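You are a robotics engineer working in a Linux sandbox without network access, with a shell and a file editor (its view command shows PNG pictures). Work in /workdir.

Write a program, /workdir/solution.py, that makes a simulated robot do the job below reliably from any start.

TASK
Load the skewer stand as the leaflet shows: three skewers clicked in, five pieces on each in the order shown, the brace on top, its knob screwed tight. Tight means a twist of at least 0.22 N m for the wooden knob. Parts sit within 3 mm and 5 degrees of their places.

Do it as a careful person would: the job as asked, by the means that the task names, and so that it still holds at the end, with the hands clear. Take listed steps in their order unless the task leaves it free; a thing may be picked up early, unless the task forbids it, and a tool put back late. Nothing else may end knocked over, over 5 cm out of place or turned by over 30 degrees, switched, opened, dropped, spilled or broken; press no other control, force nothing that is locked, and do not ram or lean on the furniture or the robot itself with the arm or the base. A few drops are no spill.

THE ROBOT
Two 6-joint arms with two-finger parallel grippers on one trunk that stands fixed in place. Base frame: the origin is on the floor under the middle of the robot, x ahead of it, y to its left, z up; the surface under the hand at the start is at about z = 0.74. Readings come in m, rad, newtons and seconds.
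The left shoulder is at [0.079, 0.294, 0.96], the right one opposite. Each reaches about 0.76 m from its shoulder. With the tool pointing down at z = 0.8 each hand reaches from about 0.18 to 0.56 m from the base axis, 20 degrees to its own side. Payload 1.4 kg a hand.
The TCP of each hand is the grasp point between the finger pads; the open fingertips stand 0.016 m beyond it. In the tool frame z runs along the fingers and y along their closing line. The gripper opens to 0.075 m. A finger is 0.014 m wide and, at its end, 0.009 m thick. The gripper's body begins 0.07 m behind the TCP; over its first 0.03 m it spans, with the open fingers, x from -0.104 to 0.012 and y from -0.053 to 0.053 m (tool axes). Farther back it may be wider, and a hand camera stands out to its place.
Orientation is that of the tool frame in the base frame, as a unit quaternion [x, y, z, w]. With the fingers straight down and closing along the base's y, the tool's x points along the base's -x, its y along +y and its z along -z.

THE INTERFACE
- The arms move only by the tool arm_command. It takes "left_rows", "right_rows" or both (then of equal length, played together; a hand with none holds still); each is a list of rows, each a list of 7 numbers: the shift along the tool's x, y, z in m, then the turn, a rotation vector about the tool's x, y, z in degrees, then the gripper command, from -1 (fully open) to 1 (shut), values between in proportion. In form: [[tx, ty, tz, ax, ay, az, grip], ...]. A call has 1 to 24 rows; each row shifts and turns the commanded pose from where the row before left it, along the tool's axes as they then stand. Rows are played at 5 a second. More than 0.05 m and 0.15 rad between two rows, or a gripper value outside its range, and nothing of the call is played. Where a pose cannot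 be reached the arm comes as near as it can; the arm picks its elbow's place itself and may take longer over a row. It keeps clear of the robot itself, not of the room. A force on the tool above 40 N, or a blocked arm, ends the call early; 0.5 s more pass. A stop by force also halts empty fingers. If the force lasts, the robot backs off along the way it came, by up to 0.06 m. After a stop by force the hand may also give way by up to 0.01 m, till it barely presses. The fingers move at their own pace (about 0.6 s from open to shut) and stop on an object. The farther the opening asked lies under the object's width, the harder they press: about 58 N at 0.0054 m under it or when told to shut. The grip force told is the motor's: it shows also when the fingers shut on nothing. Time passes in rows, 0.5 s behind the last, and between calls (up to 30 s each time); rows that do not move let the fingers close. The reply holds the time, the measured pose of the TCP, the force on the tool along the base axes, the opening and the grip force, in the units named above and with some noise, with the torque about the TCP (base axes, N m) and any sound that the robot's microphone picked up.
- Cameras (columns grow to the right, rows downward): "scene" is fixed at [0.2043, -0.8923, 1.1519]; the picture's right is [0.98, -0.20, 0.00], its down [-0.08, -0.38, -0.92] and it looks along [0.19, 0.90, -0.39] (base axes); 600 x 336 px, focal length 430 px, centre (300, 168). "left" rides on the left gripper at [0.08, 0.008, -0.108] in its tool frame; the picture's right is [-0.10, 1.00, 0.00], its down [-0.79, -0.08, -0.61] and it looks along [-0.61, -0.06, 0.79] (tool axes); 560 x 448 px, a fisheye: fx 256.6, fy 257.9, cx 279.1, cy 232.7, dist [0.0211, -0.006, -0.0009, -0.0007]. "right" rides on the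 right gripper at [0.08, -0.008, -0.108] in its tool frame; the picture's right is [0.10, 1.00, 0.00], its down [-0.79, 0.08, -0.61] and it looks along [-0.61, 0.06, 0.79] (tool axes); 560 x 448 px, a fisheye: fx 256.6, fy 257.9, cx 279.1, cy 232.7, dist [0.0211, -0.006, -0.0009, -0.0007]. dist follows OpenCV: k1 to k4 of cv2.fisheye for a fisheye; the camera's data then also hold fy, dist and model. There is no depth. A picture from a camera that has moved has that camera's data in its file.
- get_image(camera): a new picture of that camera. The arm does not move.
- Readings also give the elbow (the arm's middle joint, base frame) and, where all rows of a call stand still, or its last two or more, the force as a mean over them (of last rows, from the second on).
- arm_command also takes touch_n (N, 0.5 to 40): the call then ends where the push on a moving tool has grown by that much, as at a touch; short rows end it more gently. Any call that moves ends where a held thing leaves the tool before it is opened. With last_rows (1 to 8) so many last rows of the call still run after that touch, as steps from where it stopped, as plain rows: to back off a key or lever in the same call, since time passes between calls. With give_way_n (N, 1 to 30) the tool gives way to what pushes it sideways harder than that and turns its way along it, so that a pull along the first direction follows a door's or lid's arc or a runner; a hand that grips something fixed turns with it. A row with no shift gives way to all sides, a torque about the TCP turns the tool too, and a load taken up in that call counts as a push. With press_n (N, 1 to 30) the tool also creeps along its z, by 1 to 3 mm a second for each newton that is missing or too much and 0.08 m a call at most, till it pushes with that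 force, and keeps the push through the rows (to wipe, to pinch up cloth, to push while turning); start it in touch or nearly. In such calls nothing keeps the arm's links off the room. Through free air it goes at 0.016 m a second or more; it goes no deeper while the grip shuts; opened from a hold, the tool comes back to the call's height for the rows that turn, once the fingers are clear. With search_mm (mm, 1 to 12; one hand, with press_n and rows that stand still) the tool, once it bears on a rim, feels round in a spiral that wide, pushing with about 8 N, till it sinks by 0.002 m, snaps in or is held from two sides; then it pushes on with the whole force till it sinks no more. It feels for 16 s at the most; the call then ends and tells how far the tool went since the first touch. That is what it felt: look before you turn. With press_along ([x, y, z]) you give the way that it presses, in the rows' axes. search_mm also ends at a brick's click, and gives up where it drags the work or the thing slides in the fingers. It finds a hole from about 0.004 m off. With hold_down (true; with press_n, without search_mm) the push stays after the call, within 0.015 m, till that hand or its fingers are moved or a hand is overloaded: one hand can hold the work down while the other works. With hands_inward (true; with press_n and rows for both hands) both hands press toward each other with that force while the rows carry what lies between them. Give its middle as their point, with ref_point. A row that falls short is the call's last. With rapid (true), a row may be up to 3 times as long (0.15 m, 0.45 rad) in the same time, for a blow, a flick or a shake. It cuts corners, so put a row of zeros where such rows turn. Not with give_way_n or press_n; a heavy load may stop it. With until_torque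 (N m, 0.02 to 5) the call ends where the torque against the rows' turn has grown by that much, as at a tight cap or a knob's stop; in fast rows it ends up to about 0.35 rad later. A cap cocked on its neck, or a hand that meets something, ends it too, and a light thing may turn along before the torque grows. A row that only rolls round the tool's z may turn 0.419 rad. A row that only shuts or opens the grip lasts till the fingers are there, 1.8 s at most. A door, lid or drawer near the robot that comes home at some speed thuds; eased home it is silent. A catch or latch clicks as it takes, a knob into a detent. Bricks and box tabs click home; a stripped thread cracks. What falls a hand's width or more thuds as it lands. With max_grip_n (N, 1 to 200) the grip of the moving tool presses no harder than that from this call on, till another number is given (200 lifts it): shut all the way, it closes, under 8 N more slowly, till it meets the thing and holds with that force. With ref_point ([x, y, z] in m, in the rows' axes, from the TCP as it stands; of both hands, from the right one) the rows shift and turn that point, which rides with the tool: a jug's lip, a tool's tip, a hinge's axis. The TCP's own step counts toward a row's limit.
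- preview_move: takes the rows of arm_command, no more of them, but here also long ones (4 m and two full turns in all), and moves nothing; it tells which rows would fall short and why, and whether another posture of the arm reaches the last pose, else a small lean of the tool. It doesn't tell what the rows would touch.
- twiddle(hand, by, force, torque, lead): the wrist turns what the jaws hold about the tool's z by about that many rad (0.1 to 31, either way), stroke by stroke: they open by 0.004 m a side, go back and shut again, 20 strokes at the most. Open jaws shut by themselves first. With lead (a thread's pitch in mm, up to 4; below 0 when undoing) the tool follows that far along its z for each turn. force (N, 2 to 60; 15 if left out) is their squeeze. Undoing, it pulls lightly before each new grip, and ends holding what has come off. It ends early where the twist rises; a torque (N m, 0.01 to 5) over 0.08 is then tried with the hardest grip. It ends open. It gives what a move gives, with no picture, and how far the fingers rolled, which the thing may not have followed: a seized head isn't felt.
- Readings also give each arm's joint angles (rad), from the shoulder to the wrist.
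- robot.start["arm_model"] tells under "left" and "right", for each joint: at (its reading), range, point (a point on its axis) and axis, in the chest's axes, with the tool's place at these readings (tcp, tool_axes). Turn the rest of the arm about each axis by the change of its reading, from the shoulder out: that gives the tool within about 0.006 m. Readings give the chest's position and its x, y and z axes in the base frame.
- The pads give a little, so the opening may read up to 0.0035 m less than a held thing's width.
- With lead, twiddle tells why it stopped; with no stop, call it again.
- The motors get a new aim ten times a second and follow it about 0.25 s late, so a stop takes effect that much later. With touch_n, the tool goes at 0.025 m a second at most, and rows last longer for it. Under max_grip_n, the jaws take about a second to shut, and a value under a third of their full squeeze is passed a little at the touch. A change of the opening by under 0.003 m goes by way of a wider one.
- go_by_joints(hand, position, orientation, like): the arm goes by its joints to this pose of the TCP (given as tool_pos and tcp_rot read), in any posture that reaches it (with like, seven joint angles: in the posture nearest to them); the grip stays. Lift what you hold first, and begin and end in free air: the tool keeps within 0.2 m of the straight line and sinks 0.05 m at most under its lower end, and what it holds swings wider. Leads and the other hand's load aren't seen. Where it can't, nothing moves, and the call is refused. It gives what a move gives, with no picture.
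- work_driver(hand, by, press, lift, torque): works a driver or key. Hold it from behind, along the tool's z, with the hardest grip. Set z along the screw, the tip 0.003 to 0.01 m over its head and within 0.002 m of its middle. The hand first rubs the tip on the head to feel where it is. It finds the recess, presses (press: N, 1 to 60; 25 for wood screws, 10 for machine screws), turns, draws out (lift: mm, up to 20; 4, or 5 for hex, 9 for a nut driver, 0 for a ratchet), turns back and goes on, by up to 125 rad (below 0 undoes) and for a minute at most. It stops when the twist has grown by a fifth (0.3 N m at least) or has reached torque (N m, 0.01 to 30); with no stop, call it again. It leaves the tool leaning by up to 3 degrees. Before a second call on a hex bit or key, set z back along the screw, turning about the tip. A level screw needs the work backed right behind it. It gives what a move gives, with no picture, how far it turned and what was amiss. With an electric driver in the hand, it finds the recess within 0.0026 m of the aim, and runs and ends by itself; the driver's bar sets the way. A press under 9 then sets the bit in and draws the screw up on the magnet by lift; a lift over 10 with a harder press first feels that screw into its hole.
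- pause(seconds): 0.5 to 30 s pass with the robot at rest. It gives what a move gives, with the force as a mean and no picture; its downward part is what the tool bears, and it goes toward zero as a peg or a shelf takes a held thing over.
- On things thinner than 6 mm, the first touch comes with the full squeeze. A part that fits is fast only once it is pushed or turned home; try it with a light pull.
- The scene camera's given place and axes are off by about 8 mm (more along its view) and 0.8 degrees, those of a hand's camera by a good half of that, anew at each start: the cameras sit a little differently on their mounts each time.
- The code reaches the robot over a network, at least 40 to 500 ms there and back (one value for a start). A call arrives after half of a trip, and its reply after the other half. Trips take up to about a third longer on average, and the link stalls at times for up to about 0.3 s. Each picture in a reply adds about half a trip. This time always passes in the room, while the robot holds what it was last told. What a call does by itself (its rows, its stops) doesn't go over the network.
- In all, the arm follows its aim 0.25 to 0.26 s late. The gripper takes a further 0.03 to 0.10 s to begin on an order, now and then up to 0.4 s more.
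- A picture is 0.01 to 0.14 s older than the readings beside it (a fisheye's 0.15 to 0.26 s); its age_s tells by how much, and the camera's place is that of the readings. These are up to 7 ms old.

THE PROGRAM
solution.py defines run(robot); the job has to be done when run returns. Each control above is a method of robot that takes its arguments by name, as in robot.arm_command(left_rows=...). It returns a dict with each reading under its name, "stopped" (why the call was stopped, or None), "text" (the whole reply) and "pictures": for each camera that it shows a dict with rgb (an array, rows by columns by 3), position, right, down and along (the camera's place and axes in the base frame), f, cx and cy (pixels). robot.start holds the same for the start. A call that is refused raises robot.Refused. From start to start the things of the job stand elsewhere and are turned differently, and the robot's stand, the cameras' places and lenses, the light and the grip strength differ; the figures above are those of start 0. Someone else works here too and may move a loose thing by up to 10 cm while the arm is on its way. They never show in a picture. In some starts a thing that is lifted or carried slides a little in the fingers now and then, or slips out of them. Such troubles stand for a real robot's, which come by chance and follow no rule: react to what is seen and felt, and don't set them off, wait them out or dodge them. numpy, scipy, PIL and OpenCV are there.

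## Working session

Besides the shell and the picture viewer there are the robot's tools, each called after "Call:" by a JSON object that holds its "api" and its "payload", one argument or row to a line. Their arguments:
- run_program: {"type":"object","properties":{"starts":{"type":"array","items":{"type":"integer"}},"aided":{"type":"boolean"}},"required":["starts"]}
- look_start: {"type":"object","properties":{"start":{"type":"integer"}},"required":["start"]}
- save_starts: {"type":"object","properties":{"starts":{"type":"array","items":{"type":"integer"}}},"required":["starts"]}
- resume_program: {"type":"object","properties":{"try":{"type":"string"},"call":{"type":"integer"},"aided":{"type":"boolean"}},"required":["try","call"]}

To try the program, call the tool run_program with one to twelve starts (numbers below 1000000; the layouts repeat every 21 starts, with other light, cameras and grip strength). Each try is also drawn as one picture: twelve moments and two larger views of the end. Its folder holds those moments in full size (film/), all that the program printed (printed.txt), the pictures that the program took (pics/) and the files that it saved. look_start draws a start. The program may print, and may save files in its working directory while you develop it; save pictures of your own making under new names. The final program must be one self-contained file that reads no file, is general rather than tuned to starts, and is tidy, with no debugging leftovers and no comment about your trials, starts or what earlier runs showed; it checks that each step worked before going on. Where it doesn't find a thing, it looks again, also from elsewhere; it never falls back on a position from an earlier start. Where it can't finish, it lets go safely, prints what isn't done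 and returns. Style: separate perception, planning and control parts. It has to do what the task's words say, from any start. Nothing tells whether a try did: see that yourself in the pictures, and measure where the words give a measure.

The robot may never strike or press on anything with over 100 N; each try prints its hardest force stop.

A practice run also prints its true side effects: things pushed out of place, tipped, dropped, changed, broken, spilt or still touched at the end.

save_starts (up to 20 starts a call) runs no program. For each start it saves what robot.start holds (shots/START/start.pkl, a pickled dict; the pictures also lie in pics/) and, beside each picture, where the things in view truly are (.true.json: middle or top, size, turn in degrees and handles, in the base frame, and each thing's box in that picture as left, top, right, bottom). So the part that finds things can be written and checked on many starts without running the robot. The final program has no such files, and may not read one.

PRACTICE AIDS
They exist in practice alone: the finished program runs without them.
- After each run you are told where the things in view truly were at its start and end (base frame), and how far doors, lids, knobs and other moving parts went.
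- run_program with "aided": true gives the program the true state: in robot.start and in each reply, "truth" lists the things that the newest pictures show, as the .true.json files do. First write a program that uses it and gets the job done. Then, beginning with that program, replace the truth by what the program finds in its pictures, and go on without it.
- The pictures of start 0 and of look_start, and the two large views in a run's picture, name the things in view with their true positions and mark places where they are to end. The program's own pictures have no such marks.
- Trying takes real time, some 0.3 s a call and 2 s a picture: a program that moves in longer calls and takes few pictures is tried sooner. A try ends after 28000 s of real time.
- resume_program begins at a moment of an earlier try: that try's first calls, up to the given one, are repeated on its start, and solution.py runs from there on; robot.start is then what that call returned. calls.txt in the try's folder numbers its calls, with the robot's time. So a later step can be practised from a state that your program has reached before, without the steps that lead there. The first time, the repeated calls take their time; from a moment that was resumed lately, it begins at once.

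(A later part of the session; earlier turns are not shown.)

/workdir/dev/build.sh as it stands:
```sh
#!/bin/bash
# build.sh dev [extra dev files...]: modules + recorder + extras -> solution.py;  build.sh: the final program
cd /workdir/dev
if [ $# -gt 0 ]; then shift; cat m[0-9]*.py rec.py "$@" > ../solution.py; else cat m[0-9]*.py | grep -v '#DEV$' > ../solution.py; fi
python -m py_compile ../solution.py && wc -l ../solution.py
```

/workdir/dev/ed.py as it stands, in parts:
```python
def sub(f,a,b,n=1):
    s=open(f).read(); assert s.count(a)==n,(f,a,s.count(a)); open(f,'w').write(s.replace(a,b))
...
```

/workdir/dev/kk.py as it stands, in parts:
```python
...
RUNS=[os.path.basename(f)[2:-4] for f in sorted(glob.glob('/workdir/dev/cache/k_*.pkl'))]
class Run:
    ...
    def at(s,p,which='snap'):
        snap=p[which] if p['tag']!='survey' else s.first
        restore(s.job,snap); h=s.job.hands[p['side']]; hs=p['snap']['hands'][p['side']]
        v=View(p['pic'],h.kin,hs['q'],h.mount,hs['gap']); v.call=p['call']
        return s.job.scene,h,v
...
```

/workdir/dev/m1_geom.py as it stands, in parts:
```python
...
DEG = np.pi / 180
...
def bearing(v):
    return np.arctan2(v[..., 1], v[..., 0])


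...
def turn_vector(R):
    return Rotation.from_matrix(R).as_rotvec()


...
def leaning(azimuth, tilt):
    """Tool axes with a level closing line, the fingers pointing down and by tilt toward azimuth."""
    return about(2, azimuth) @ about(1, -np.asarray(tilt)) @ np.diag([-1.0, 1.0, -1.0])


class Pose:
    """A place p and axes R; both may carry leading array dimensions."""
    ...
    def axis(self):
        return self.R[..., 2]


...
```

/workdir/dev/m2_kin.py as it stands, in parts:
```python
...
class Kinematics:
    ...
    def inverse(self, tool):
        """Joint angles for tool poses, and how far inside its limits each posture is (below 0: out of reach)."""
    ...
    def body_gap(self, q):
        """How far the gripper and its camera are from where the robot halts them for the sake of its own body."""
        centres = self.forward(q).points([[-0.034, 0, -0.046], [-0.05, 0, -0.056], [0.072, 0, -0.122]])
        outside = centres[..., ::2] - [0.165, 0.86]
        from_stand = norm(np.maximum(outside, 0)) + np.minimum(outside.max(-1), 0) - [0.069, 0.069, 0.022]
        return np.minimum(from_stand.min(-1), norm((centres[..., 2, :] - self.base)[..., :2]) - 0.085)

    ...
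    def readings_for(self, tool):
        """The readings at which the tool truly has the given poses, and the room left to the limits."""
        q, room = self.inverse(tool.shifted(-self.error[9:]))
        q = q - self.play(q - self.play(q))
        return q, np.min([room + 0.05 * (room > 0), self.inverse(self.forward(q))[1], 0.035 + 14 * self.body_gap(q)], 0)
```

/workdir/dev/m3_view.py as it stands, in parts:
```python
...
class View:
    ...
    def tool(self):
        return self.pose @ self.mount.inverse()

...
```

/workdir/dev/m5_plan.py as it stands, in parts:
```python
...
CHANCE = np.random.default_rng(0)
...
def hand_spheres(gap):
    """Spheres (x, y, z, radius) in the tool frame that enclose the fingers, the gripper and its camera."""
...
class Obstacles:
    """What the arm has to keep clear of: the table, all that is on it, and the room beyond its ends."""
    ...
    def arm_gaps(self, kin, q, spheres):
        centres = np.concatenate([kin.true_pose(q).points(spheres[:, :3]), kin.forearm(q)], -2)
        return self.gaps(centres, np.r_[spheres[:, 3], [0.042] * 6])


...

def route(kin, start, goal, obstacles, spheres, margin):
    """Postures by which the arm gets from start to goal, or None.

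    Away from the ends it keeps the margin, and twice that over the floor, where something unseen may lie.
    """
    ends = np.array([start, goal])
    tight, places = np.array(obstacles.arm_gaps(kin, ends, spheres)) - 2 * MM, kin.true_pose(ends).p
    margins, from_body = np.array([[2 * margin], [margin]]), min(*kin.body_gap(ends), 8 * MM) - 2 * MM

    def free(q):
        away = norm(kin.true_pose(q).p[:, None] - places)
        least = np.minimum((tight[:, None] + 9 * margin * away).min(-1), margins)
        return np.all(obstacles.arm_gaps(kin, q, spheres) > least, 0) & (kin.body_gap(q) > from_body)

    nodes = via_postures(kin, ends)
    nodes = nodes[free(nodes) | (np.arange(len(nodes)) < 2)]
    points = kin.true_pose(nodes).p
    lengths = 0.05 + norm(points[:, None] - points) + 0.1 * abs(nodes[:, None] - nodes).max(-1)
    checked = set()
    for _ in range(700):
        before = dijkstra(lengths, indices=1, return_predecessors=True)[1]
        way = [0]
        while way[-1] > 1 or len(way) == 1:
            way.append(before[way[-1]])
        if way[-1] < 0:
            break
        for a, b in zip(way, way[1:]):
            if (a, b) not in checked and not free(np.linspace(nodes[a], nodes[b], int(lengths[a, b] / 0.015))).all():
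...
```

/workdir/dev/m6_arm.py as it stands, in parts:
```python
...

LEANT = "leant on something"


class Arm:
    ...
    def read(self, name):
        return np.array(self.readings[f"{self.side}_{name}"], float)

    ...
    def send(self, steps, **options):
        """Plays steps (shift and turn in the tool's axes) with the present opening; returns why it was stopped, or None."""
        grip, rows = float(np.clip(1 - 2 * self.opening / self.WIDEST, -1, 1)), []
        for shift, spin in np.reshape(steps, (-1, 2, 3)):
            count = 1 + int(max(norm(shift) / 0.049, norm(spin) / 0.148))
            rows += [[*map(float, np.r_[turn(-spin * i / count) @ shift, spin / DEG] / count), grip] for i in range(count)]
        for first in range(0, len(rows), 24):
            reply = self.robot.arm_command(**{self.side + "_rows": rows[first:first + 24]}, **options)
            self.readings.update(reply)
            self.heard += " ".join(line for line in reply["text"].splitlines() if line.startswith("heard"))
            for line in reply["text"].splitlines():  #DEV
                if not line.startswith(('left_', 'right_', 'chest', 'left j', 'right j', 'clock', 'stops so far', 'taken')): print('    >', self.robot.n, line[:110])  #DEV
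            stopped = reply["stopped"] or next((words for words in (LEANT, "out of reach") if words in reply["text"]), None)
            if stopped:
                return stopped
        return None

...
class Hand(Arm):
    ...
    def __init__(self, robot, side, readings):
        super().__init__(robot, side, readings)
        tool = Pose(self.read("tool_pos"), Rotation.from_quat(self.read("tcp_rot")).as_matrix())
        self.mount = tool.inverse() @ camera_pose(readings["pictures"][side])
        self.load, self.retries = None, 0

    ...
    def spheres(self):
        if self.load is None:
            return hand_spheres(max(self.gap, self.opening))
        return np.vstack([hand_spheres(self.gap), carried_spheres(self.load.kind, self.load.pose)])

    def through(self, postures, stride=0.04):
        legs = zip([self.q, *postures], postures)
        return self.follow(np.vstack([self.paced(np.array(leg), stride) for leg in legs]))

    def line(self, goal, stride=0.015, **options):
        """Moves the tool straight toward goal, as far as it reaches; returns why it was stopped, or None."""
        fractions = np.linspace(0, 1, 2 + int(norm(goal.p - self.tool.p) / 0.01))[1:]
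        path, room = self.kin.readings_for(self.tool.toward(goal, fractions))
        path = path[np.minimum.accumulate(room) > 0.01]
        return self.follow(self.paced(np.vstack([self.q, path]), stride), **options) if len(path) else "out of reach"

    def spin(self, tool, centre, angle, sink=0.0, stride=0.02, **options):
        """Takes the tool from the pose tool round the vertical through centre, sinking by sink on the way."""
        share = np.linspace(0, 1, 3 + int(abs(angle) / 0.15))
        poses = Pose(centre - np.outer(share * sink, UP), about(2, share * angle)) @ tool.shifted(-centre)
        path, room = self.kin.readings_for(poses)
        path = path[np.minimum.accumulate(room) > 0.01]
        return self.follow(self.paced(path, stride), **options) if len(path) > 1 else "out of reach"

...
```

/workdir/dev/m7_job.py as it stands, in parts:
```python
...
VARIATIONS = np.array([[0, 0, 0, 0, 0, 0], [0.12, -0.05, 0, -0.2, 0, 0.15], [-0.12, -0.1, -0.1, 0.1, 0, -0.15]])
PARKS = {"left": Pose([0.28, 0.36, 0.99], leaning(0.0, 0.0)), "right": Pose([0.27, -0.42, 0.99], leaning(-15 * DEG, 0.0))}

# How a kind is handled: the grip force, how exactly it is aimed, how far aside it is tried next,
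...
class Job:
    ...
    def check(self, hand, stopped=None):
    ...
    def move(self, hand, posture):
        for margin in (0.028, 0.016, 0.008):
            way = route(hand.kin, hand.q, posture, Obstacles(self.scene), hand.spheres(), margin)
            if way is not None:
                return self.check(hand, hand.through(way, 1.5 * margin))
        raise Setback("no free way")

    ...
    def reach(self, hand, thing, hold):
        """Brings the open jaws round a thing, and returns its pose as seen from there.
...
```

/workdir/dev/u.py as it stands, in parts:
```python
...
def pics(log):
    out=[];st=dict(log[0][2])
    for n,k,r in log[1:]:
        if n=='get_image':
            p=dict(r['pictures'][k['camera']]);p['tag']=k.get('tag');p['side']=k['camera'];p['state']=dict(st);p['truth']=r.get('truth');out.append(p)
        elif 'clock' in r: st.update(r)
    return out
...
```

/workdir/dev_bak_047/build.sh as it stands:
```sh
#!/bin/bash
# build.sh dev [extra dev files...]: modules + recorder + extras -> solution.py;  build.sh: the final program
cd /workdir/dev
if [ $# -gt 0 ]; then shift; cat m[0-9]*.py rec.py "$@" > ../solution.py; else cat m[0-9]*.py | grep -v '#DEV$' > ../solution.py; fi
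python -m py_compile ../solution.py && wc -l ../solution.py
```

```bash
cd /workdir/dev; tail -25 rec.py; cat > x_park.py <<'E'
def main(robot):
    job=Job(robot); rng=np.random.default_rng(1); out=[]
    for side,other,sgn in (('right','left',1),('left','right',-1)):
        h,o=job.hands[side],job.hands[other]; kin=h.kin
        Ts=[]
        while len(Ts)<70:
            p=np.array([rng.uniform(0.2,0.5),sgn*rng.uniform(0.12,0.45),rng.uniform(0.76,0.93)])
            T=Pose(p,leaning(bearing(p-kin.base)+rng.uniform(-1.8,1.8),rng.uniform(-20,70)*DEG))
            q,room=kin.readings_for(T)
            if room>0.06 and T.axis[2]<-0.2: Ts.append(T)
        parks=[PARKS[other],Pose([0.25,sgn*0.48,1.02],leaning(sgn*35*DEG,0.0)),Pose([0.22,sgn*0.50,1.03],leaning(sgn*55*DEG,0.0))]
        o.through([o.kin.readings_for(parks[0])[0]])
        h.through([kin.readings_for(Pose([0.36,sgn*0.0,0.9],leaning(sgn*40*DEG,15*DEG)))[0]])
        for i,park in enumerate(parks):
            q,room=o.kin.readings_for(park); print(other,'park',i,q,room,o.kin.body_gap(q),o.through([q]),o.tool.p)
            P0=Pose(h.read('tool_pos'),Rotation.from_quat(h.read('tcp_rot')).as_matrix()); n=0
            for T in Ts:
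                s=P0.inverse()@T
                r=robot._r.preview_move(**{side+'_rows':[[*map(float,np.r_[s.p,turn_vector(s.R)/DEG]),-1.0]]})
                if 'other arm' in r['text']:
                    n+=1
                    if i or n<6: print('    ',T.p,T.axis,r['text'][:100].replace('\n',' '))
            print('  refused',n,'of',len(Ts))
        h.through([kin.readings_for(PARKS[side])[0]])
E
./build.sh dev x_park.py
```

```text
        import resource; print('peak MB',resource.getrusage(0).ru_maxrss//1000)
def resumed(robot, folder, call):
    """A job in the state it had after the given call of an earlier try."""
    log=[e for f in sorted(_glob.glob('/workdir/runs/%s/log*.pkl'%folder)) for e in pickle.load(open(f,'rb'))]
    now=robot.start; robot.start=log[0][2]; job=Job(robot); readings=job.hands['left'].readings
    for n,k,r in log[1:call+1]:
        if 'clock' in r: readings.update(r)
    restore(job,log[call+1][1]['snap']); robot.log=log[:call+1]; robot.n=call; robot.job=job
    return job
_follow=Arm.follow
def _logged(self,goals,*p,**o):
    a=(self.q,self.aim-self.q,self.doubt.copy());r=_follow(self,goals,*p,**o)
    self.robot.log[-1][1]['follow']=(self.side,*a,goals,self.q,self.aim-self.q);return r
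Arm.follow=_logged
np.set_printoptions(suppress=True,precision=2,linewidth=200)
_run=run
_init=Job.__init__
def _job_init(self,robot):
    _init(self,robot); robot.job=self
Job.__init__=_job_init
def main(robot): _run(robot)
def run(robot):
    robot=Rec(robot)
    try: main(robot)
    finally: robot.save()
2797 ../solution.py
```

Call:
{"api": "resume_program", "payload": {
  "try": "051_start1017",
  "call": 0
}}

```text
refused: call: 1 to 377 in that try
```

Call:
{"api": "run_program", "payload": {
  "starts": [0]
}}

```text
start 0: the program ran to its end; ended at 177 s after 432 calls; force stops 0; side effects: none; picture: runs/055_start0/film.png
truly, at the start (base frame, m): skewer stand middle [0.365, -0.12, 0.831], turned -90.0 degrees; three-armed brace middle [0.282, -0.38, 0.773], turned -94.0 degrees; red onion piece middle [0.273, 0.31, 0.749], turned -139.0 degrees; red onion piece middle [0.554, 0.164, 0.754], turned 95.0 degrees; red onion piece middle [0.523, -0.075, 0.749], turned 141.0 degrees; pork cube middle [0.387, 0.277, 0.753], turned -17.0 degrees; pork cube middle [0.504, 0.086, 0.763], turned -90.0 degrees; pork cube middle [0.433, 0.21, 0.763], turned -72.0 degrees; pickle chunk middle [0.332, 0.233, 0.759], turned 105.0 degrees; pickle chunk middle [0.421, 0.028, 0.749], turned 18.0 degrees; pickle chunk middle [0.501, 0.169, 0.759], turned -7.0 degrees; smoked sausage chunk middle [0.532, 0.03, 0.756], turned -173.0 degrees; smoked sausage chunk middle [0.436, 0.083, 0.761], turned 81.0 degrees; smoked sausage chunk middle [0.444, 0.149, 0.761], turned -100.0 degrees; pineapple chunk middle [0.213, 0.287, 0.75], turned 79.0 degrees; pineapple chunk middle [0.469, 0.277, 0.75], turned -141.0 degrees
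truly, at the end (base frame, m): skewer stand middle [0.365, -0.12, 0.831], turned -90.0 degrees; three-armed brace middle [0.282, -0.38, 0.773], turned -94.0 degrees; red onion piece middle [0.273, 0.31, 0.749], turned -139.0 degrees; red onion piece middle [0.554, 0.164, 0.754], turned 95.0 degrees; red onion piece middle [0.523, -0.075, 0.749], turned 141.0 degrees; pork cube middle [0.387, 0.277, 0.753], turned -17.0 degrees; pork cube middle [0.504, 0.086, 0.763], turned -90.0 degrees; pork cube middle [0.433, 0.21, 0.763], turned -72.0 degrees; pickle chunk middle [0.332, 0.233, 0.759], turned 105.0 degrees; pickle chunk middle [0.421, 0.028, 0.749], turned 18.0 degrees; pickle chunk middle [0.501, 0.169, 0.759], turned -7.0 degrees; smoked sausage chunk middle [0.532, 0.03, 0.756], turned -173.0 degrees; smoked sausage chunk middle [0.436, 0.083, 0.761], turned 81.0 degrees; smoked sausage chunk middle [0.444, 0.149, 0.761], turned -100.0 degrees; pineapple chunk middle [0.213, 0.287, 0.75], turned 79.0 degrees; pineapple chunk middle [0.469, 0.277, 0.75], turned -141.0 degrees
left park 0 [-0.22 -0.01  1.79  1.35  1.57 -0.22] 0.1809863023079561 0.07469971822141701 None [0.28 0.36 0.99]
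     [0.36 0.32 0.87] [ 0.56  0.66 -0.5 ] right hand would fall short: row 1 (row 1: the arm would meet the other arm; short by 0.016 m and 0.
     [0.36 0.3  0.78] [ 0.63  0.51 -0.59] right hand would fall short: row 1 (row 1: the arm would meet the other arm; short by 0.003 m and 0.
  refused 2 of 70
left park 1 [-0.74  0.14  1.52  1.48  1.57 -0.13] 0.05159544422639262 0.10580067829552915 None [0.25 0.48 1.02]
  refused 0 of 70
left park 2 [-0.91  0.12  1.5   1.52  1.57  0.05] 0.013237498087768307 0.09932910793184284 None [0.22 0.5  1.03]
  refused 0 of 70
right park 0 [-0.48  0.05  1.74  1.36  1.57 -0.22] 0.17989250840221804 0.08821088278063542 None [ 0.27 -0.42  0.99]
  refused 0 of 70
right park 1 [-0.74  0.14  1.52  1.48  1.57 -0.13] 0.05171939798191283 0.10580067829552932 None [ 0.25 -0.48  1.02]
  refused 0 of 70
right park 2 [-0.91  0.12  1.5   1.52  1.57  0.05] 0.013351536719132584 0.09932910793184273 None [ 0.22 -0.5   1.03]
  refused 0 of 70
peak MB 106
```

```bash
cd /workdir/dev; cat ed.py; cat > _e.py <<'E'
from ed import *
sub('m5_plan.py','''def route(kin, start, goal, obstacles, spheres, margin):
    """Postures by which the arm gets from start to goal, or None.

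    Away from the ends it keeps the margin, and twice that over the floor, where something unseen may lie.
''','''def route(kin, start, goal, obstacles, spheres, margin, balked=False):
    """Postures by which the arm gets from start to goal, or None.

    Away from the ends it keeps the margin, and twice that over the floor, where something unseen may lie.
    Where the arm has balked at the shortest way, it sets out in some other direction.
''')
sub('m5_plan.py','''    checked = set()
''','''    lengths[0] = lengths[:, 0] = lengths[0] + (CHANCE.exponential(5, len(nodes)) if balked else 0)
    checked = set()
''')
sub('m6_arm.py','''LEANT = "leant on something"
''','''LEANT, BALKED = "leant on something", "out of reach"
''')
sub('m6_arm.py','''(LEANT, "out of reach")''','''(LEANT, BALKED)''')
sub('m6_arm.py','''if len(path) else "out of reach"''','''if len(path) else BALKED''')
sub('m6_arm.py','''if len(path) > 1 else "out of reach"''','''if len(path) > 1 else BALKED''')
sub('m6_arm.py','''self.load, self.retries = None, 0''','''self.load, self.retries, self.balked = None, 0, False''')
sub('m7_job.py','''            way = route(hand.kin, hand.q, posture, Obstacles(self.scene), hand.spheres(), margin)
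            if way is not None:
                return self.check(hand, hand.through(way, 1.5 * margin))
''','''            way = route(hand.kin, hand.q, posture, Obstacles(self.scene), hand.spheres(), margin, hand.balked)
            if way is not None:
                stopped = hand.through(way, 1.5 * margin)
                hand.balked = stopped == BALKED
                return self.check(hand, stopped)
''')
sub('m7_job.py','''PARKS = {"left": Pose([0.28, 0.36, 0.99], leaning(0.0, 0.0)), "right": Pose([0.27, -0.42, 0.99], leaning(-15 * DEG, 0.0))}
''','''# Where an idle hand waits, out of the other arm's reach.
PARKS = {side: Pose([0.25, sign * 0.46, 0.99], leaning(sign * 20 * DEG, 0.0)) for side, sign in (("left", 1), ("right", -1))}
''')
E
python3 _e.py; cat > _a.py <<'E'
from kk import *
print(len(RUNS))
for name in RUNS[::3]:
    R=Run(name); p=R.pics[0]; sc,h,v=R.at(p); ob=Obstacles(sc); o=[]
    for s,h in R.job.hands.items():
        q,room=h.kin.readings_for(PARKS[s]); o+=[room,h.kin.body_gap(q),*ob.arm_gaps(h.kin,q,hand_spheres(0.075))]
    print(name,sc.table.p[:2],np.array(o))
E
python3 _a.py
```

```text
def sub(f,a,b,n=1):
    s=open(f).read(); assert s.count(a)==n,(f,a,s.count(a)); open(f,'w').write(s.replace(a,b))
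def between(f,a,b,new):
    s=open(f).read(); assert s.count(a)==1,(f,a,s.count(a)); i=s.index(a); j=s.index(b,i+1); open(f,'w').write(s[:i]+new+s[j:])
77
035_start211 [ 0.484 -0.04 ] [0.18  0.105 0.234 0.028 0.197 0.099 0.224 0.113]
037_start222 [ 0.538 -0.04 ] [0.174 0.093 0.234 0.029 0.163 0.105 0.225 0.11 ]
037_start227 [0.568 0.002] [0.183 0.101 0.234 0.068 0.224 0.105 0.23  0.067]
039_start210 [ 0.478 -0.034] [0.218 0.099 0.234 0.031 0.197 0.106 0.224 0.101]
039_start229 [0.586 0.002] [0.117 0.096 0.234 0.073 0.2   0.097 0.231 0.063]
040_start302 [ 0.526 -0.046] [0.173 0.104 0.234 0.025 0.225 0.105 0.224 0.11 ]
040_start305 [ 0.52  -0.046] [0.227 0.104 0.234 0.025 0.215 0.104 0.224 0.112]
041_start421 [ 0.484 -0.04 ] [0.183 0.105 0.234 0.029 0.204 0.099 0.224 0.111]
041_start424 [ 0.58 -0.04] [0.143 0.099 0.234 0.028 0.184 0.101 0.229 0.107]
041_start436 [ 0.526 -0.04 ] [0.203 0.102 0.234 0.023 0.215 0.101 0.224 0.106]
041_start440 [ 0.478 -0.034] [0.218 0.105 0.234 0.032 0.183 0.101 0.224 0.106]
044_start436 [ 0.526 -0.04 ] [0.203 0.102 0.234 0.023 0.215 0.101 0.224 0.106]
045_start2 [ 0.586 -0.004] [0.085 0.096 0.234 0.07  0.222 0.095 0.234 0.073]
046_start2 [ 0.586 -0.004] [0.085 0.096 0.234 0.07  0.222 0.096 0.234 0.074]
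047_start501 [0.58  0.002] [0.154 0.098 0.234 0.07  0.19  0.099 0.232 0.067]
047_start504 [ 0.478 -0.034] [0.215 0.101 0.234 0.032 0.198 0.105 0.224 0.102]
047_start507 [ 0.478 -0.046] [0.201 0.103 0.234 0.023 0.219 0.106 0.224 0.111]
047_start510 [ 0.52 -0.04] [0.22  0.111 0.234 0.025 0.228 0.105 0.224 0.105]
048_start504 [ 0.478 -0.034] [0.216 0.101 0.234 0.032 0.199 0.105 0.224 0.102]
048_start514 [ 0.538 -0.034] [0.219 0.103 0.234 0.033 0.139 0.097 0.224 0.105]
048_start517 [ 0.478 -0.04 ] [0.211 0.101 0.234 0.027 0.175 0.104 0.224 0.108]
048_start520 [ 0.532 -0.034] [0.205 0.102 0.234 0.028 0.212 0.099 0.224 0.102]
049_start523 [0.586 0.002] [0.125 0.094 0.234 0.073 0.197 0.098 0.231 0.065]
049_start526 [ 0.472 -0.04 ] [0.177 0.12  0.234 0.029 0.193 0.113 0.224 0.114]
049_start539 [ 0.538 -0.04 ] [0.162 0.099 0.234 0.029 0.173 0.099 0.227 0.108]
049_start563 [0.568 0.008] [0.182 0.101 0.234 0.075 0.228 0.104 0.231 0.062]
```

```bash
cd /workdir/dev; sed -i 's/sign \* 0.46, 0.99/sign * 0.45, 0.99/' m7_job.py; diff ../dev_bak_050/m3_view.py m3_view.py; diff ../dev_bak_050/m4_things.py m4_things.py; cat off.py; sed -n 640,950p m4_things.py
```

```text
135a136,143
> def dark_wood(view):
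>     """The knob is darker than the table, and redder or richer in colour."""
>     table = view.colour("table") * view.free > 0.5
>     hue, chroma, light = (level - np.median(np.r_[level[table], usual])
>                           for level, usual in ((view.hue, 48), (view.chroma, 0.3), (view.light, 0.8)))
>     return view.tinted((20, 26, 50, 56), (0.2, 0.28)) * ramp(chroma / 0.19 - hue / 9, 0.8, 1.4) * ramp(light, 0.15, -0.05)
> 
> 
158c166
<     "knob": lambda v: v.tinted((22, 28, 42, 47), (0.3, 0.4)),
---
>     "knob": dark_wood,
76a77,80
>     def marks(self, views, pose):
>         """How well what shows inside the outline bears out a pose, up to about 1."""
>         return 0.7
> 
100a105,135
>     def marks(self, views, pose):
>         """The hole shows dark."""
>         evidence, weights = 0.0, 0.1
>         for view in views:
>             z = np.sign(facing(view, pose)) * self.height / 2 / MM
>             hole, flesh = (view.at("shade", pose.points(lathe((r, z), corners=10))).mean() for r in (1.5, 8))
>             weight = max(abs(facing(view, pose)) - 0.25, 0)
>             evidence, weights = evidence + weight * np.clip((hole - flesh) / 0.4, 0, 1), weights + weight
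>         return evidence / weights
> 
> 
> class Knob(Kind):
>     """A wooden head on a steel nut."""
> 
>     CORES = (lathe((3, 2), (8, -2), (12, 2), (12, -2), corners=10), lathe((3, -17), (7, -20), (7, -24), corners=10))
>     AROUND = lathe((30, -8), corners=20)
> 
>     def marks(self, views, pose):
>         """Steel never shows on the head. It does on the nut, unless that mirrors the table."""
>         def steel(view, points):
>             seen = view.sees(points)
>             return view.at("steel", points)[seen].sum() / max(seen.sum(), 10)
> 
>         evidence = []
>         for view in views:
>             near = int(facing(view, pose) < 0)
>             past = view.without([pose.points(self.parts[near].body)])
>             head, nut = (steel(view if i == near else past, pose.points(core)) for i, core in enumerate(self.CORES))
>             evidence.append(0.7 + 0.6 * max(nut - steel(past, pose.p + self.AROUND), 0) - 4 * max(head - 0.08, 0))
>         return np.average(evidence, weights=[norm(pose.p - view.pose.p) ** -4 for view in views])
> 
128c163
< KNOB = Kind("knob", [Part("knob", lathe((10.4, -12.3), (17.6, -6.4), (17.6, 4.3), (16.2, 6.4))),
---
> KNOB = Knob("knob", [Part("knob", lathe((10.4, -12.3), (17.6, -6.4), (17.6, 4.3), (16.2, 6.4))),
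130c165
<             [(0, 0, -1, 17.6, 7.4), (0, 0, -17.5, 10.4, 9.5)], 35, (-6,), 0, (32, 44, 0.4, 0.9))
---
>             [(0, 0, -1, 17.6, 7.4), (0, 0, -17.5, 10.4, 9.5)], 35, (-6,), 0, (32, 45, 0.31, 0.9))
402c437
<                 if (0.25 if kind is KNOB else 0.5) < size < 1.5 and sample(view.free, rim).mean() > 0.85:
---
>                 if (0.2 if kind is KNOB else 0.5) < size < 1.5 and sample(view.free, rim).mean() > 0.85:
426,438d460
< def hole_evidence(views, kind, pose):
<     """How clearly a dark hole shows where a piece at pose would have one, from 0 to 1."""
<     if kind not in PIECES:
<         return 0.7
<     evidence, weights = 0.0, 0.1
<     for view in views:
<         z = np.sign(facing(view, pose)) * kind.height / 2 / MM
<         hole, flesh = (view.at("shade", pose.points(lathe((r, z), corners=10))).mean() for r in (1.5, 8))
<         weight = max(abs(facing(view, pose)) - 0.25, 0)
<         evidence, weights = evidence + weight * np.clip((hole - flesh) / 0.4, 0, 1), weights + weight
<     return evidence / weights
< 
< 
455c477
<         scores = [fit.agreement + 0.3 * hole_evidence(views, kind, fit.pose) for fit in fits]
---
>         scores = [fit.agreement + 0.3 * kind.marks(views, fit.pose) for fit in fits]
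866c888
<         if colourless(view, thing) or kind.skin and view.sees(thing.pose.points(kind.parts[0].body)).mean() < 0.4:
---
>         if kind.skin and view.sees(thing.pose.points(kind.parts[0].body)).mean() < 0.4:
887c909
<             return fit.merit + 0.07 * (fit in fits[:2]) + 0.15 * (hole_evidence([view], kind, fit.pose) - unpropped)
---
>             return fit.merit + 0.07 * (fit in fits[:2]) + 0.15 * (kind.marks([view], fit.pose) - unpropped)
# offline job from a log: job=offline(log, call)
from lib import *
exec(compile(open('/workdir/dev/rec.py').read(),'rec.py','exec'))
class Fake:
    def __init__(s,log): s.start=log[0][2]; s.tag=''
def offline(log,call):
    job=Job(Fake(log));readings=job.hands['left'].readings
    for n,k,r in log[1:call+1]:
        if 'clock' in r: readings.update(r)
    restore(job,log[call+1][1]['snap']);return job
def viewat(log,call):
    """job state just before picture call `call`, and its view"""
    job=offline(log,call-1);n,k,r=log[call];h=job.hands[k['camera']]
    return job,h,View(r['pictures'][k['camera']],h.kin,h.q,h.mount,h.gap)
def tagged(log,word): return [i for i,(n,k,r) in enumerate(log) if n=='get_image' and k.get('tag','').startswith(word)]
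np.set_printoptions(suppress=True,precision=3,linewidth=200)
enc,dec=_enc,_dec
def cached(s):
    import pickle
    d,e=pickle.load(open('/workdir/dev/cache/scene_%d.pkl'%s,'rb'));S=Scene.__new__(Scene);S.__dict__={'tried':[],**_dec(d)};S.__dict__.setdefault('table',on_table([S.stand.p[0]+0.12,-0.035]))
    K,M=setup(load(7,0))
    for k in K: K[k].error=e[k]
    return K,S
def survey_views(log):
    first=min(i for i,(n,k,r) in enumerate(log) if k.get('snap') and k['snap']['scene'])
    job=offline(log,first);V=[]
    for c in [i for i,(n,k,r) in enumerate(log) if n=='get_image' and i<first][-12:]:
        n,k,r=log[c];h=job.hands[k['camera']]
        V.append(View(r['pictures'][k['camera']],h.kin,k['snap']['hands'][k['camera']]['q'],h.mount,0.075))
    return job,V
FULL=[(33,46),(33,211),(33,213),(33,218),(31,46),(31,57),(31,62),(20,44),(20,56),(20,53),(18,0),(18,7)]
def searches(log):
    """lists of picture calls, one for each search"""
    out=[]
    for c in tagged(log,'search'):
        if out and c-out[-1][-1]<8 and not (log[c][1]['camera']=='left' and log[out[-1][-1]][1]['camera']=='right'): out[-1].append(c)
        else: out.append([c])
    return out
def search_views(log,calls):
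    V=[]
    for c in calls:
        job,h,v=viewat(log,c);V.append(h.past_the_load(v))
    for v in V: v.kin=job.kins['left' if v.kin.base[1]>0 else 'right']
    return job,V
def cached_search(r,s,i,log=None):
    log=log or load(r,s);job,V=search_views(log,searches(log)[i])
    P,d=pickle.load(open('/workdir/dev/cache/search_%d_%d_%d.pkl'%(r,s,i),'rb'));job.scene.__dict__.update(dec(d))
    for v,p in zip(V,P): v.pose=Pose(*p)
    return job,V
    """A skewer hangs straight and slides down, and pivots only if its foot is caught.

    Its shaft looks the same either way, so the fits are rated by the collar alone, which a brass socket resembles.
    """
    def rated(pivot, drop, spread, roughly=True):
        fit = refit(view, SKEWER, moved(pivot, drop), spread, grip, roughly)
        collar = SKEWER.close_up(view, fit.pose)[0]._replace(material=None)
        brassy = view.at("brass", fit.pose.points(0.7 * collar.body)).mean()
        fit.agreement = agreement(view, fit.pose, collar) * ramp(brassy, 0.6, 0.3)
        fit.merit = fit.agreement - 0.003 * abs(drop) - 0.1 * (pivot != 0) - 0.002 * abs(pivot)
        return fit

    deep = 1.2 if facing(view, moved()) > 0.7 else 2.5
    firm = (deep, 1, 1.5, 2, 3, 1) if load.bumped else (deep, 1, 5, 2, 0.7, 1)
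    fits = [rated(0, 0, firm, roughly=False), rated(0, 0, firm)]
    if max(fit.agreement for fit in fits) < 0.75:
        fits += [rated(0, drop, (deep, 1, 5, 2, 0.7, 1)) for drop in range(8, 49, 8)]
    if max(fit.agreement for fit in fits) < 0.6:
        fits += [rated(pivot, drop, (deep, 1, 4, 2, 3, 1)) for pivot in range(-42, 67, 4) for drop in (0, 12, 24)]
    return max(fits, key=lambda fit: fit.merit)


class Scene:
    """What is known of the table: the fixed things, the loose ones, what the stand carries and the grasps tried so far."""

    def __init__(self, views, stand, boards):
        self.stand, self.boards = stand, boards
        self.table = find_rectangle(views, "table", 0.0, TABLE_SIZE, 0.006, np.arange(-10, 11) * DEG)[1]
        self.leaflet = find_leaflet(views, stand)
        self.loose, self.fitted, self.tried = [], [], []
        self.take_stock(views)

    def with_stand_at(self, pose):
        """The scene once the stand, with whatever lies in its tray, has been carried to pose."""
        scene, carry = copy.copy(self), pose @ self.stand.inverse()
        scene.stand = pose
        scene.loose = [Thing(thing.kind, carry @ thing.pose) if self.in_tray(thing.pose.p) else thing for thing in self.loose]
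        return scene

    def in_tray(self, at):
        return norm((at - self.stand.p)[:2]) < 0.1

    def of_kind(self, kind):
        return [thing for thing in self.loose if thing.kind is kind]

    def lacking(self, kind):
        """How many things of a kind are yet to go on the stand."""
        return WANTED[kind] - sum(thing.kind is kind for thing in self.fitted)

    @property
    def next_kind(self):
        return next((kind for kind in WANTED if self.lacking(kind)), None)

    def seats(self, kind):
        """Where on the stand, in its frame, the things of a kind that are lacking belong."""
        if kind in (BRACE, KNOB):
            return [(SHOULDER_TOP if kind is BRACE else BRACE_TOP) * UP - kind.foot]
        return [at + self.stack_top(socket) * UP - kind.foot * (kind in PIECES) for socket, at in enumerate(SOCKETS)
                if all(thing.kind is not kind for thing in self.on_socket(socket))]

    def on_socket(self, socket):
        """The skewer and the pieces on a socket, from the bottom up."""
        return [thing for thing in self.fitted if norm(thing.pose.p[:2] - SOCKETS[socket, :2]) < 0.01]

    def stack_top(self, socket):
        return COLLAR_TOP + sum(thing.kind.height for thing in self.on_socket(socket)[1:])

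    def brace_on_peg(self):
        return any(norm(thing.pose.p - (self.boards["wood"] @ PEG).p) < 0.015 for thing in self.of_kind(BRACE))

    def over_edge(self, at, names=tuple(BOARD_SIZES)):
        """How far a point lies outside the nearest board, seen from above."""
        return np.min([outside_of(self.boards[name], BOARD_SIZES[name], at) for name in names], 0)

    def off_table(self, at):
        return outside_of(self.table, TABLE_SIZE, at)

    def by_edge(self, at):
        """Whether a thing near at has a board's edge, the tray's rim or a socket to lean on."""
        from_rim = norm((at - self.stand.p)[:2]) - 0.104
        return min(abs(self.over_edge(at)), abs(from_rim), norm((at - self.stand.points(SOCKETS))[:, :2]).min() - 0.01) < 0.022

    def levels(self, at):
        """The heights of the surfaces on which a thing near at may rest, the lowest first."""
        if self.in_tray(at):
            return [TABLE + TRAY]
        return [TABLE] * int(self.over_edge(at) > -0.012) + [TABLE + BOARD] * int(self.over_edge(at) < 0.008)

    def settled(self, pose):
        """The pose with a slight tilt taken out: what doesn't lean clearly, or has no edge to lean on, lies flat."""
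        upright, limit = np.sign(pose.axis[2]) * UP, (9 if self.by_edge(pose.p) else 16) * DEG
        flat = Pose(pose.p, turn_onto(pose.axis, upright) @ pose.R)
        return flat if angle_between(pose.axis, upright) < limit else pose

    def grounded(self, kind, pose):
        """The pose moved onto what is below if it is nearly there, for an arm's errors make things seem too high or low."""
        gap = min((pose.points(kind.body)[:, 2].min() - level for level in self.levels(pose.p)), key=abs)
        return pose.shifted(-gap * UP) if kind.skin and abs(gap) < 0.011 else pose

    def bedded(self, pose):
        """How a skewer near pose comes to rest on the table, the boards and the tray; as it is if something else props it."""
        z, radii = np.r_[-17, -2, 5:140:4, 146] * MM, np.r_[3, 10.2, [3] * 34, 0.5] * MM
        points = pose.points(np.outer(z, UP))
        distance = norm((points - self.stand.p)[:, :2])
        floor = np.select([distance < 0.103, distance < 0.109, self.over_edge(points) < 0], [TRAY, RIM, BOARD], 0.0)
        slopes = np.linspace(-0.3, 0.3, 121)[:, None]
        lines = slopes * z + (TABLE + floor + radii - slopes * z).max(1, keepdims=True)
        points[:, 2], measured = lines[lines[:, z.searchsorted(48 * MM)].argmin()], points[:, 2].copy()
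        axis = unit(points[-1] - points[0])
        return along(points[0] + (MIDWAY - z[0]) * axis, axis) if abs(points[:, 2] - measured).max() < 8 * MM else pose

    def stand_parts(self):
        """The outline of the stand as it now is."""
        parts = RIM_PARTS + POST_PARTS
        for socket, at in enumerate(SOCKETS):
            count, collar = len(self.on_socket(socket)), at + COLLAR_TOP * UP
            shaft = Part(None, SHAFT + collar, self.stack_top(socket) + 6 * MM)
            bare = Part("steel", SKEWER.parts[0].body + collar)
            parts = parts + ([SOCKET_PARTS[socket]], [shaft, bare], [shaft])[min(count, 2)]
        if not self.lacking(BRACE):
            parts = [part for part in parts if part is not POST_PARTS[2]] + [Part(None, lathe((3.65, 170), (3.65, 181.9)))]
            parts += [Part(part.material, part.body + SHOULDER_TOP * UP) for part in BRACE.parts]
        return parts

    def stand_in(self, view):
        """The stand's pose as one view has it, or None if it isn't where it was."""
        fit = fit_pose([self.past_the_stacks(view)], self.stand_parts(), self.stand,
                       (4 * MM, 3 * MM, 0.25 * DEG, 0.25 * DEG), (8, 4, 2, 2))
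        print('    stand', fit.x[:3] / MM, fit.x[3:] / DEG, 'agree %.2f' % fit.agreement)  #DEV
        return fit.pose if fit.agreement > 0.35 else None

    def past_the_stacks(self, view):
        """The view without the pieces on the skewers."""
        return view.without([(self.stand @ thing.pose).points(1.1 * thing.kind.body)
                             for thing in self.fitted if thing.kind in PIECES])

    def past_the_post(self, view, at):
        """The view without the stand's post, if at lies behind that."""
        behind = (view.pose.p - at)[:2] @ (self.stand.p - at)[:2] > 0
        return view.without([self.stand.points(part.body * [1.25, 1.25, 1]) for part in POST_PARTS] if behind else [])

    def past_the_stand(self, view):
        """The view without the stand's post, its sockets and what it carries."""
        bodies = [part.body for part in POST_PARTS + SOCKET_PARTS]
        bodies += [thing.pose.points(1.15 * part.body) for thing in self.fitted for part in thing.kind.parts]
        return view.without([self.stand.points(body) for body in bodies])

    def past_the_others(self, view, at):
        """The view without the stand, the pieces that lie nearer than at, and a board or the holder that at lies behind."""
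        sight = at - view.pose.p
        bodies = [other.pose.points(1.15 * other.kind.body) for other in self.loose if other.kind.skin
                  and norm(other.pose.p - view.pose.p) < norm(sight) - 0.01 and norm(other.pose.p - at) > 0.015]
        ahead = at - unit(sight) * (0.015 + 0.01 / max(abs(unit(sight)[2]), 0.2))
        for name, pose in self.boards.items():
            if self.over_edge(at, [name]) > 0.012 and self.over_edge(ahead, [name]) < 0:
                near = pose.inverse().point(at)
                bodies.append(pose.points(np.clip(board_parts(name)[0].body, near - 0.06, near + 0.06)))
        holder = self.boards["wood"] @ HOLDER
        beyond, eye = holder.inverse().points([at, view.pose.p])[:, 0]
        if beyond * eye < 0 and outside_of(holder, HOLDER_SIZE, at) > 0:
            bodies.append(holder.points(slab(*HOLDER_SIZE, 1, (0, -10), (0, 11))))
        return self.past_the_stand(view).without(bodies)

    def renew(self, views):
        """Finds everything anew, from views that cover the table."""
        self.follow_stand(views)
        masked = [self.past_the_stacks(view) for view in views]
        self.stand, boards = register(masked, Landmark(self.stand_parts(), self.stand, (0.01, 1e-5, 1e-5, DEG)))
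        self.boards.update(boards)
        for view, registered in zip(views, masked):
            view.pose = registered.pose
        self.take_stock(views)

    def follow_stand(self, views):
        """Finds the stand again, wherever it has been moved to."""
        def pattern(x, y):
            return np.sign(0.105 - np.hypot(x, y)) * (np.hypot(x, y) < 0.125)

        middle = best_match(*plan_view(views, "dark", 0.012, 0.004), pattern, 0.13, [0.0])[1].p
        guesses = [on_table(middle, bearing(self.stand.R[:, 0]) + yaw * DEG) for yaw in range(-48, 61, 12)]
        fits = [fit_pose(views, self.stand_parts(), guess, (0.008, 1e-5, 1e-5, 5 * DEG), (8, 4, 2))
                for guess in [self.stand, *guesses]]
        best = max(fits, key=lambda fit: fit.support * (1 + 0.1 * (fit is fits[0])))
        print('    follow stand', (best.pose.p - self.stand.p) / MM, [round(fit.agreement, 2) for fit in fits])  #DEV
        if best.agreement > 0.3:
            self.stand = best.pose

    def take_stock(self, views):
        """Finds all the loose things anew, and any piece or knob that has come to rest in its place on the stand."""
        for stack in map(self.on_socket, range(len(SOCKETS))):
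            if len(stack) == 1 and brassiness(views, self.stand @ stack[0].pose) > 0.25:
                self.fitted.remove(stack[0])
        kind, known = self.next_kind, [thing for thing in self.loose if thing.kind is not SKEWER]
        if kind and kind.skin:
            seated = [Pose(at + THREAD * UP * (kind is KNOB)) for at in self.seats(kind)]
            self.fitted += [Thing(kind, pose) for pose in seated if colour_share(views, Thing(kind, self.stand @ pose)) > 0.5]
        self.loose = self.find_skewers(views) if kind is SKEWER else []
        views = [self.past_the_stand(view) for view in views]
        if self.lacking(BRACE):
            self.loose += find_brace(views, self.table)
        for kinds in (PIECES, [KNOB]):
            self.look_for(views, kinds)
        for thing in known:
            if len(self.of_kind(thing.kind)) < self.lacking(thing.kind) and self._vacant(thing.kind, thing.pose.p):
                self.loose.append(thing)

    def find_skewers(self, views):
        """The loose skewers: in the holder, not clicked in their sockets, or fallen."""
        places = [self.boards["wood"] @ HOLDER @ Pose([0, y, 0.0145]) for y in (-0.055, 0, 0.055)]
        skewers = find_standing(views, places + [self.stand @ Pose(at + 3 * MM * UP) for at in self.seats(SKEWER)])
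        if len(skewers) < self.lacking(SKEWER):
            fallen = find_fallen([self.past_the_stand(view) for view in views], self.table, skewers)
            skewers += [Thing(SKEWER, self.bedded(thing.pose)) for thing in fallen]
        return skewers

    def look_for(self, views, kinds):
        """Adds the pieces or the knob that the views show where none is known."""
        finds = []
        for kind, at, shown in gather(views, [kind for kind in kinds if self.lacking(kind)], self.stand):
            paper = self.leaflet.inverse().point(at)
            if (paper[0] < 0.005 or abs(paper[1]) > 0.22) and self.off_table(at) < 0.005 and self._vacant(kind, at):
                shown = [self.past_the_others(view, at) for view in shown[:5]]
                score, pose = resting_poses(shown, kind, at, self.levels(at), self.by_edge(at))[0]
                finds.append((score + 0.1 * len(shown[:4]), score, Thing(kind, self.settled(pose))))
        for attested, score, thing in sorted(finds, key=lambda find: -find[0]):
            surplus = len(self.of_kind(thing.kind)) >= self.lacking(thing.kind)
            if (score > 0.9 if surplus else attested > 0.8) and self._vacant(thing.kind, thing.pose.p):
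                self.loose.append(thing)
                print('    new', thing.kind.name, thing.pose.p / MM, 'tilt %.0f score %.2f %.0f' % (angle_between(thing.pose.axis, UP) / DEG, score, (attested - score) * 10))  #DEV

    def _vacant(self, kind, at):
        return all(norm((thing.pose.p - at)[:2]) > (0.032 if kind is KNOB else 0.022)
                   for thing in self.loose if thing.kind.skin or thing.kind is kind)

    def update(self, view):
        """Drops the things that a view shows to be gone, and adds those that it shows anew."""
        for thing in [thing for thing in self.loose if thing.kind.skin and norm(thing.pose.p - view.pose.p) < 0.33]:
            if not colourless(view, thing) and colour_share([self.past_the_others(view, thing.pose.p)], thing) < 0.1:
                print('    gone', thing.kind.name, thing.pose.p / MM)  #DEV
                self.loose.remove(thing)
        self.look_for([self.past_the_stand(view)], PIECES + [KNOB])

    def examine(self, view, thing):
        """Refits a loose thing from close by, unless it is hidden, and drops it if it isn't there or is something else.

        Returns its pose as this view has it.
        """
        kind, view = thing.kind, self.past_the_others(view, thing.pose.p)
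        if kind.skin and view.sees(thing.pose.points(kind.parts[0].body)).mean() < 0.4:
            return thing.pose
        if thing.fallen:
            clarity, thing.pose = recentre(view, thing.pose)
            if clarity < 1:
                self.loose.remove(thing)
            return thing.pose
        spread = (5, 5, 2, 1, 1, 1) if thing.in_holder else (5, 5, 2, 4, 4, 5)
        starts = [thing.pose]
        if kind.skin:
            rays = [unit(at - view.pose.p) for _, at in spot(view, [kind])]
            spots = [view.pose.p + (thing.pose.p - view.pose.p) @ ray * ray for ray in rays]
            at = min((at for at in spots if norm(at - thing.pose.p) < 0.02), key=lambda at: norm(at - thing.pose.p),
                     default=thing.pose.p)
            resting = resting_poses([view], kind, at, self.levels(at), self.by_edge(at))
            starts += [Pose(at, thing.pose.R), *(kind.like(pose, thing.pose) for _, pose in resting)]
        fits = [refit(view, kind, start, spread) for start in starts]
        print('    ways', ['%.0f: %.2f' % (angle_between(fit.pose.axis, UP) / DEG, fit.agreement) for fit in fits])  #DEV

        def merit(fit):
            unpropped = 0.5 < abs(fit.pose.axis[2]) < 0.96 and not self.by_edge(fit.pose.p)
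            return fit.merit + 0.07 * (fit in fits[:2]) + 0.15 * (kind.marks([view], fit.pose) - unpropped)

        fit = max(fits, key=merit)
        was = thing.pose  #DEV
        seen = fit.pose if kind is BRACE else self.settled(fit.pose)
        thing.pose = self.grounded(kind, seen)
        print('    examine', (thing.pose.p - was.p) / MM, 'tilt %.0f agree %.2f' % (angle_between(fit.pose.axis, UP) / DEG, fit.agreement))  #DEV
        outline = silhouette(view, fit.pose, 0.85 * kind.body)[1]
        looks = [piece for piece in PIECES if kind in PIECES and self.lacking(piece) and piece.matches(view, outline)]
        if fit.agreement < 0.3 or looks and kind not in looks:
            print('    looks', [k.name for k in looks], view.skin(outline))  #DEV
            self.loose.remove(thing)
            self.loose += [Thing(other, thing.pose) for other in looks if other is not kind]
        return seen

    def between_jaws(self, view, thing):
        """The pose of a thing that the open jaws stand round, as a view has it if it shows it well."""
        view = self.past_the_others(view, thing.pose.p)
        if thing.fallen:
            clarity, pose = recentre(view, thing.pose)
            return pose if clarity > 2 else thing.pose
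        spread = (2, 2, 1, 1, 1, 1) if thing.in_holder else (2.5, 2.5, 2.5, 1.5, 1.5, 3)
        fit = max((refit(view, thing.kind, thing.pose, spread, roughly=roughly) for roughly in (False, True)),
                  key=lambda fit: fit.merit)
        print('    at', fit.x[:3] / MM, fit.x[3:] / DEG, 'agree %.2f' % fit.agreement)  #DEV
        return fit.pose if fit.agreement > 0.4 else thing.pose

    def shows(self, view, thing):
        """Whether a view bears out that a thing is in its place on the stand."""
        stand = self.stand_in(view) or self.stand
        pose = stand @ thing.pose
        if thing.kind.skin:
            behind = thing.kind in PIECES and (view.pose.p - pose.p)[:2] @ (stand.p - pose.p)[:2] > 0
            post = [stand.points(part.body) for part in POST_PARTS] if behind else []
            share = colour_share([view.without(post)], Thing(thing.kind, pose))
            print('    shows', share)  #DEV
            return not share < 0.2
        fit = refit(view, thing.kind, pose, (1, 1, 2, 2, 2, 2))
        print('    shows', fit.x[:3] / MM, fit.x[3:] / DEG, 'agree %.2f' % fit.agreement)  #DEV
        return fit.agreement > 0.25
```

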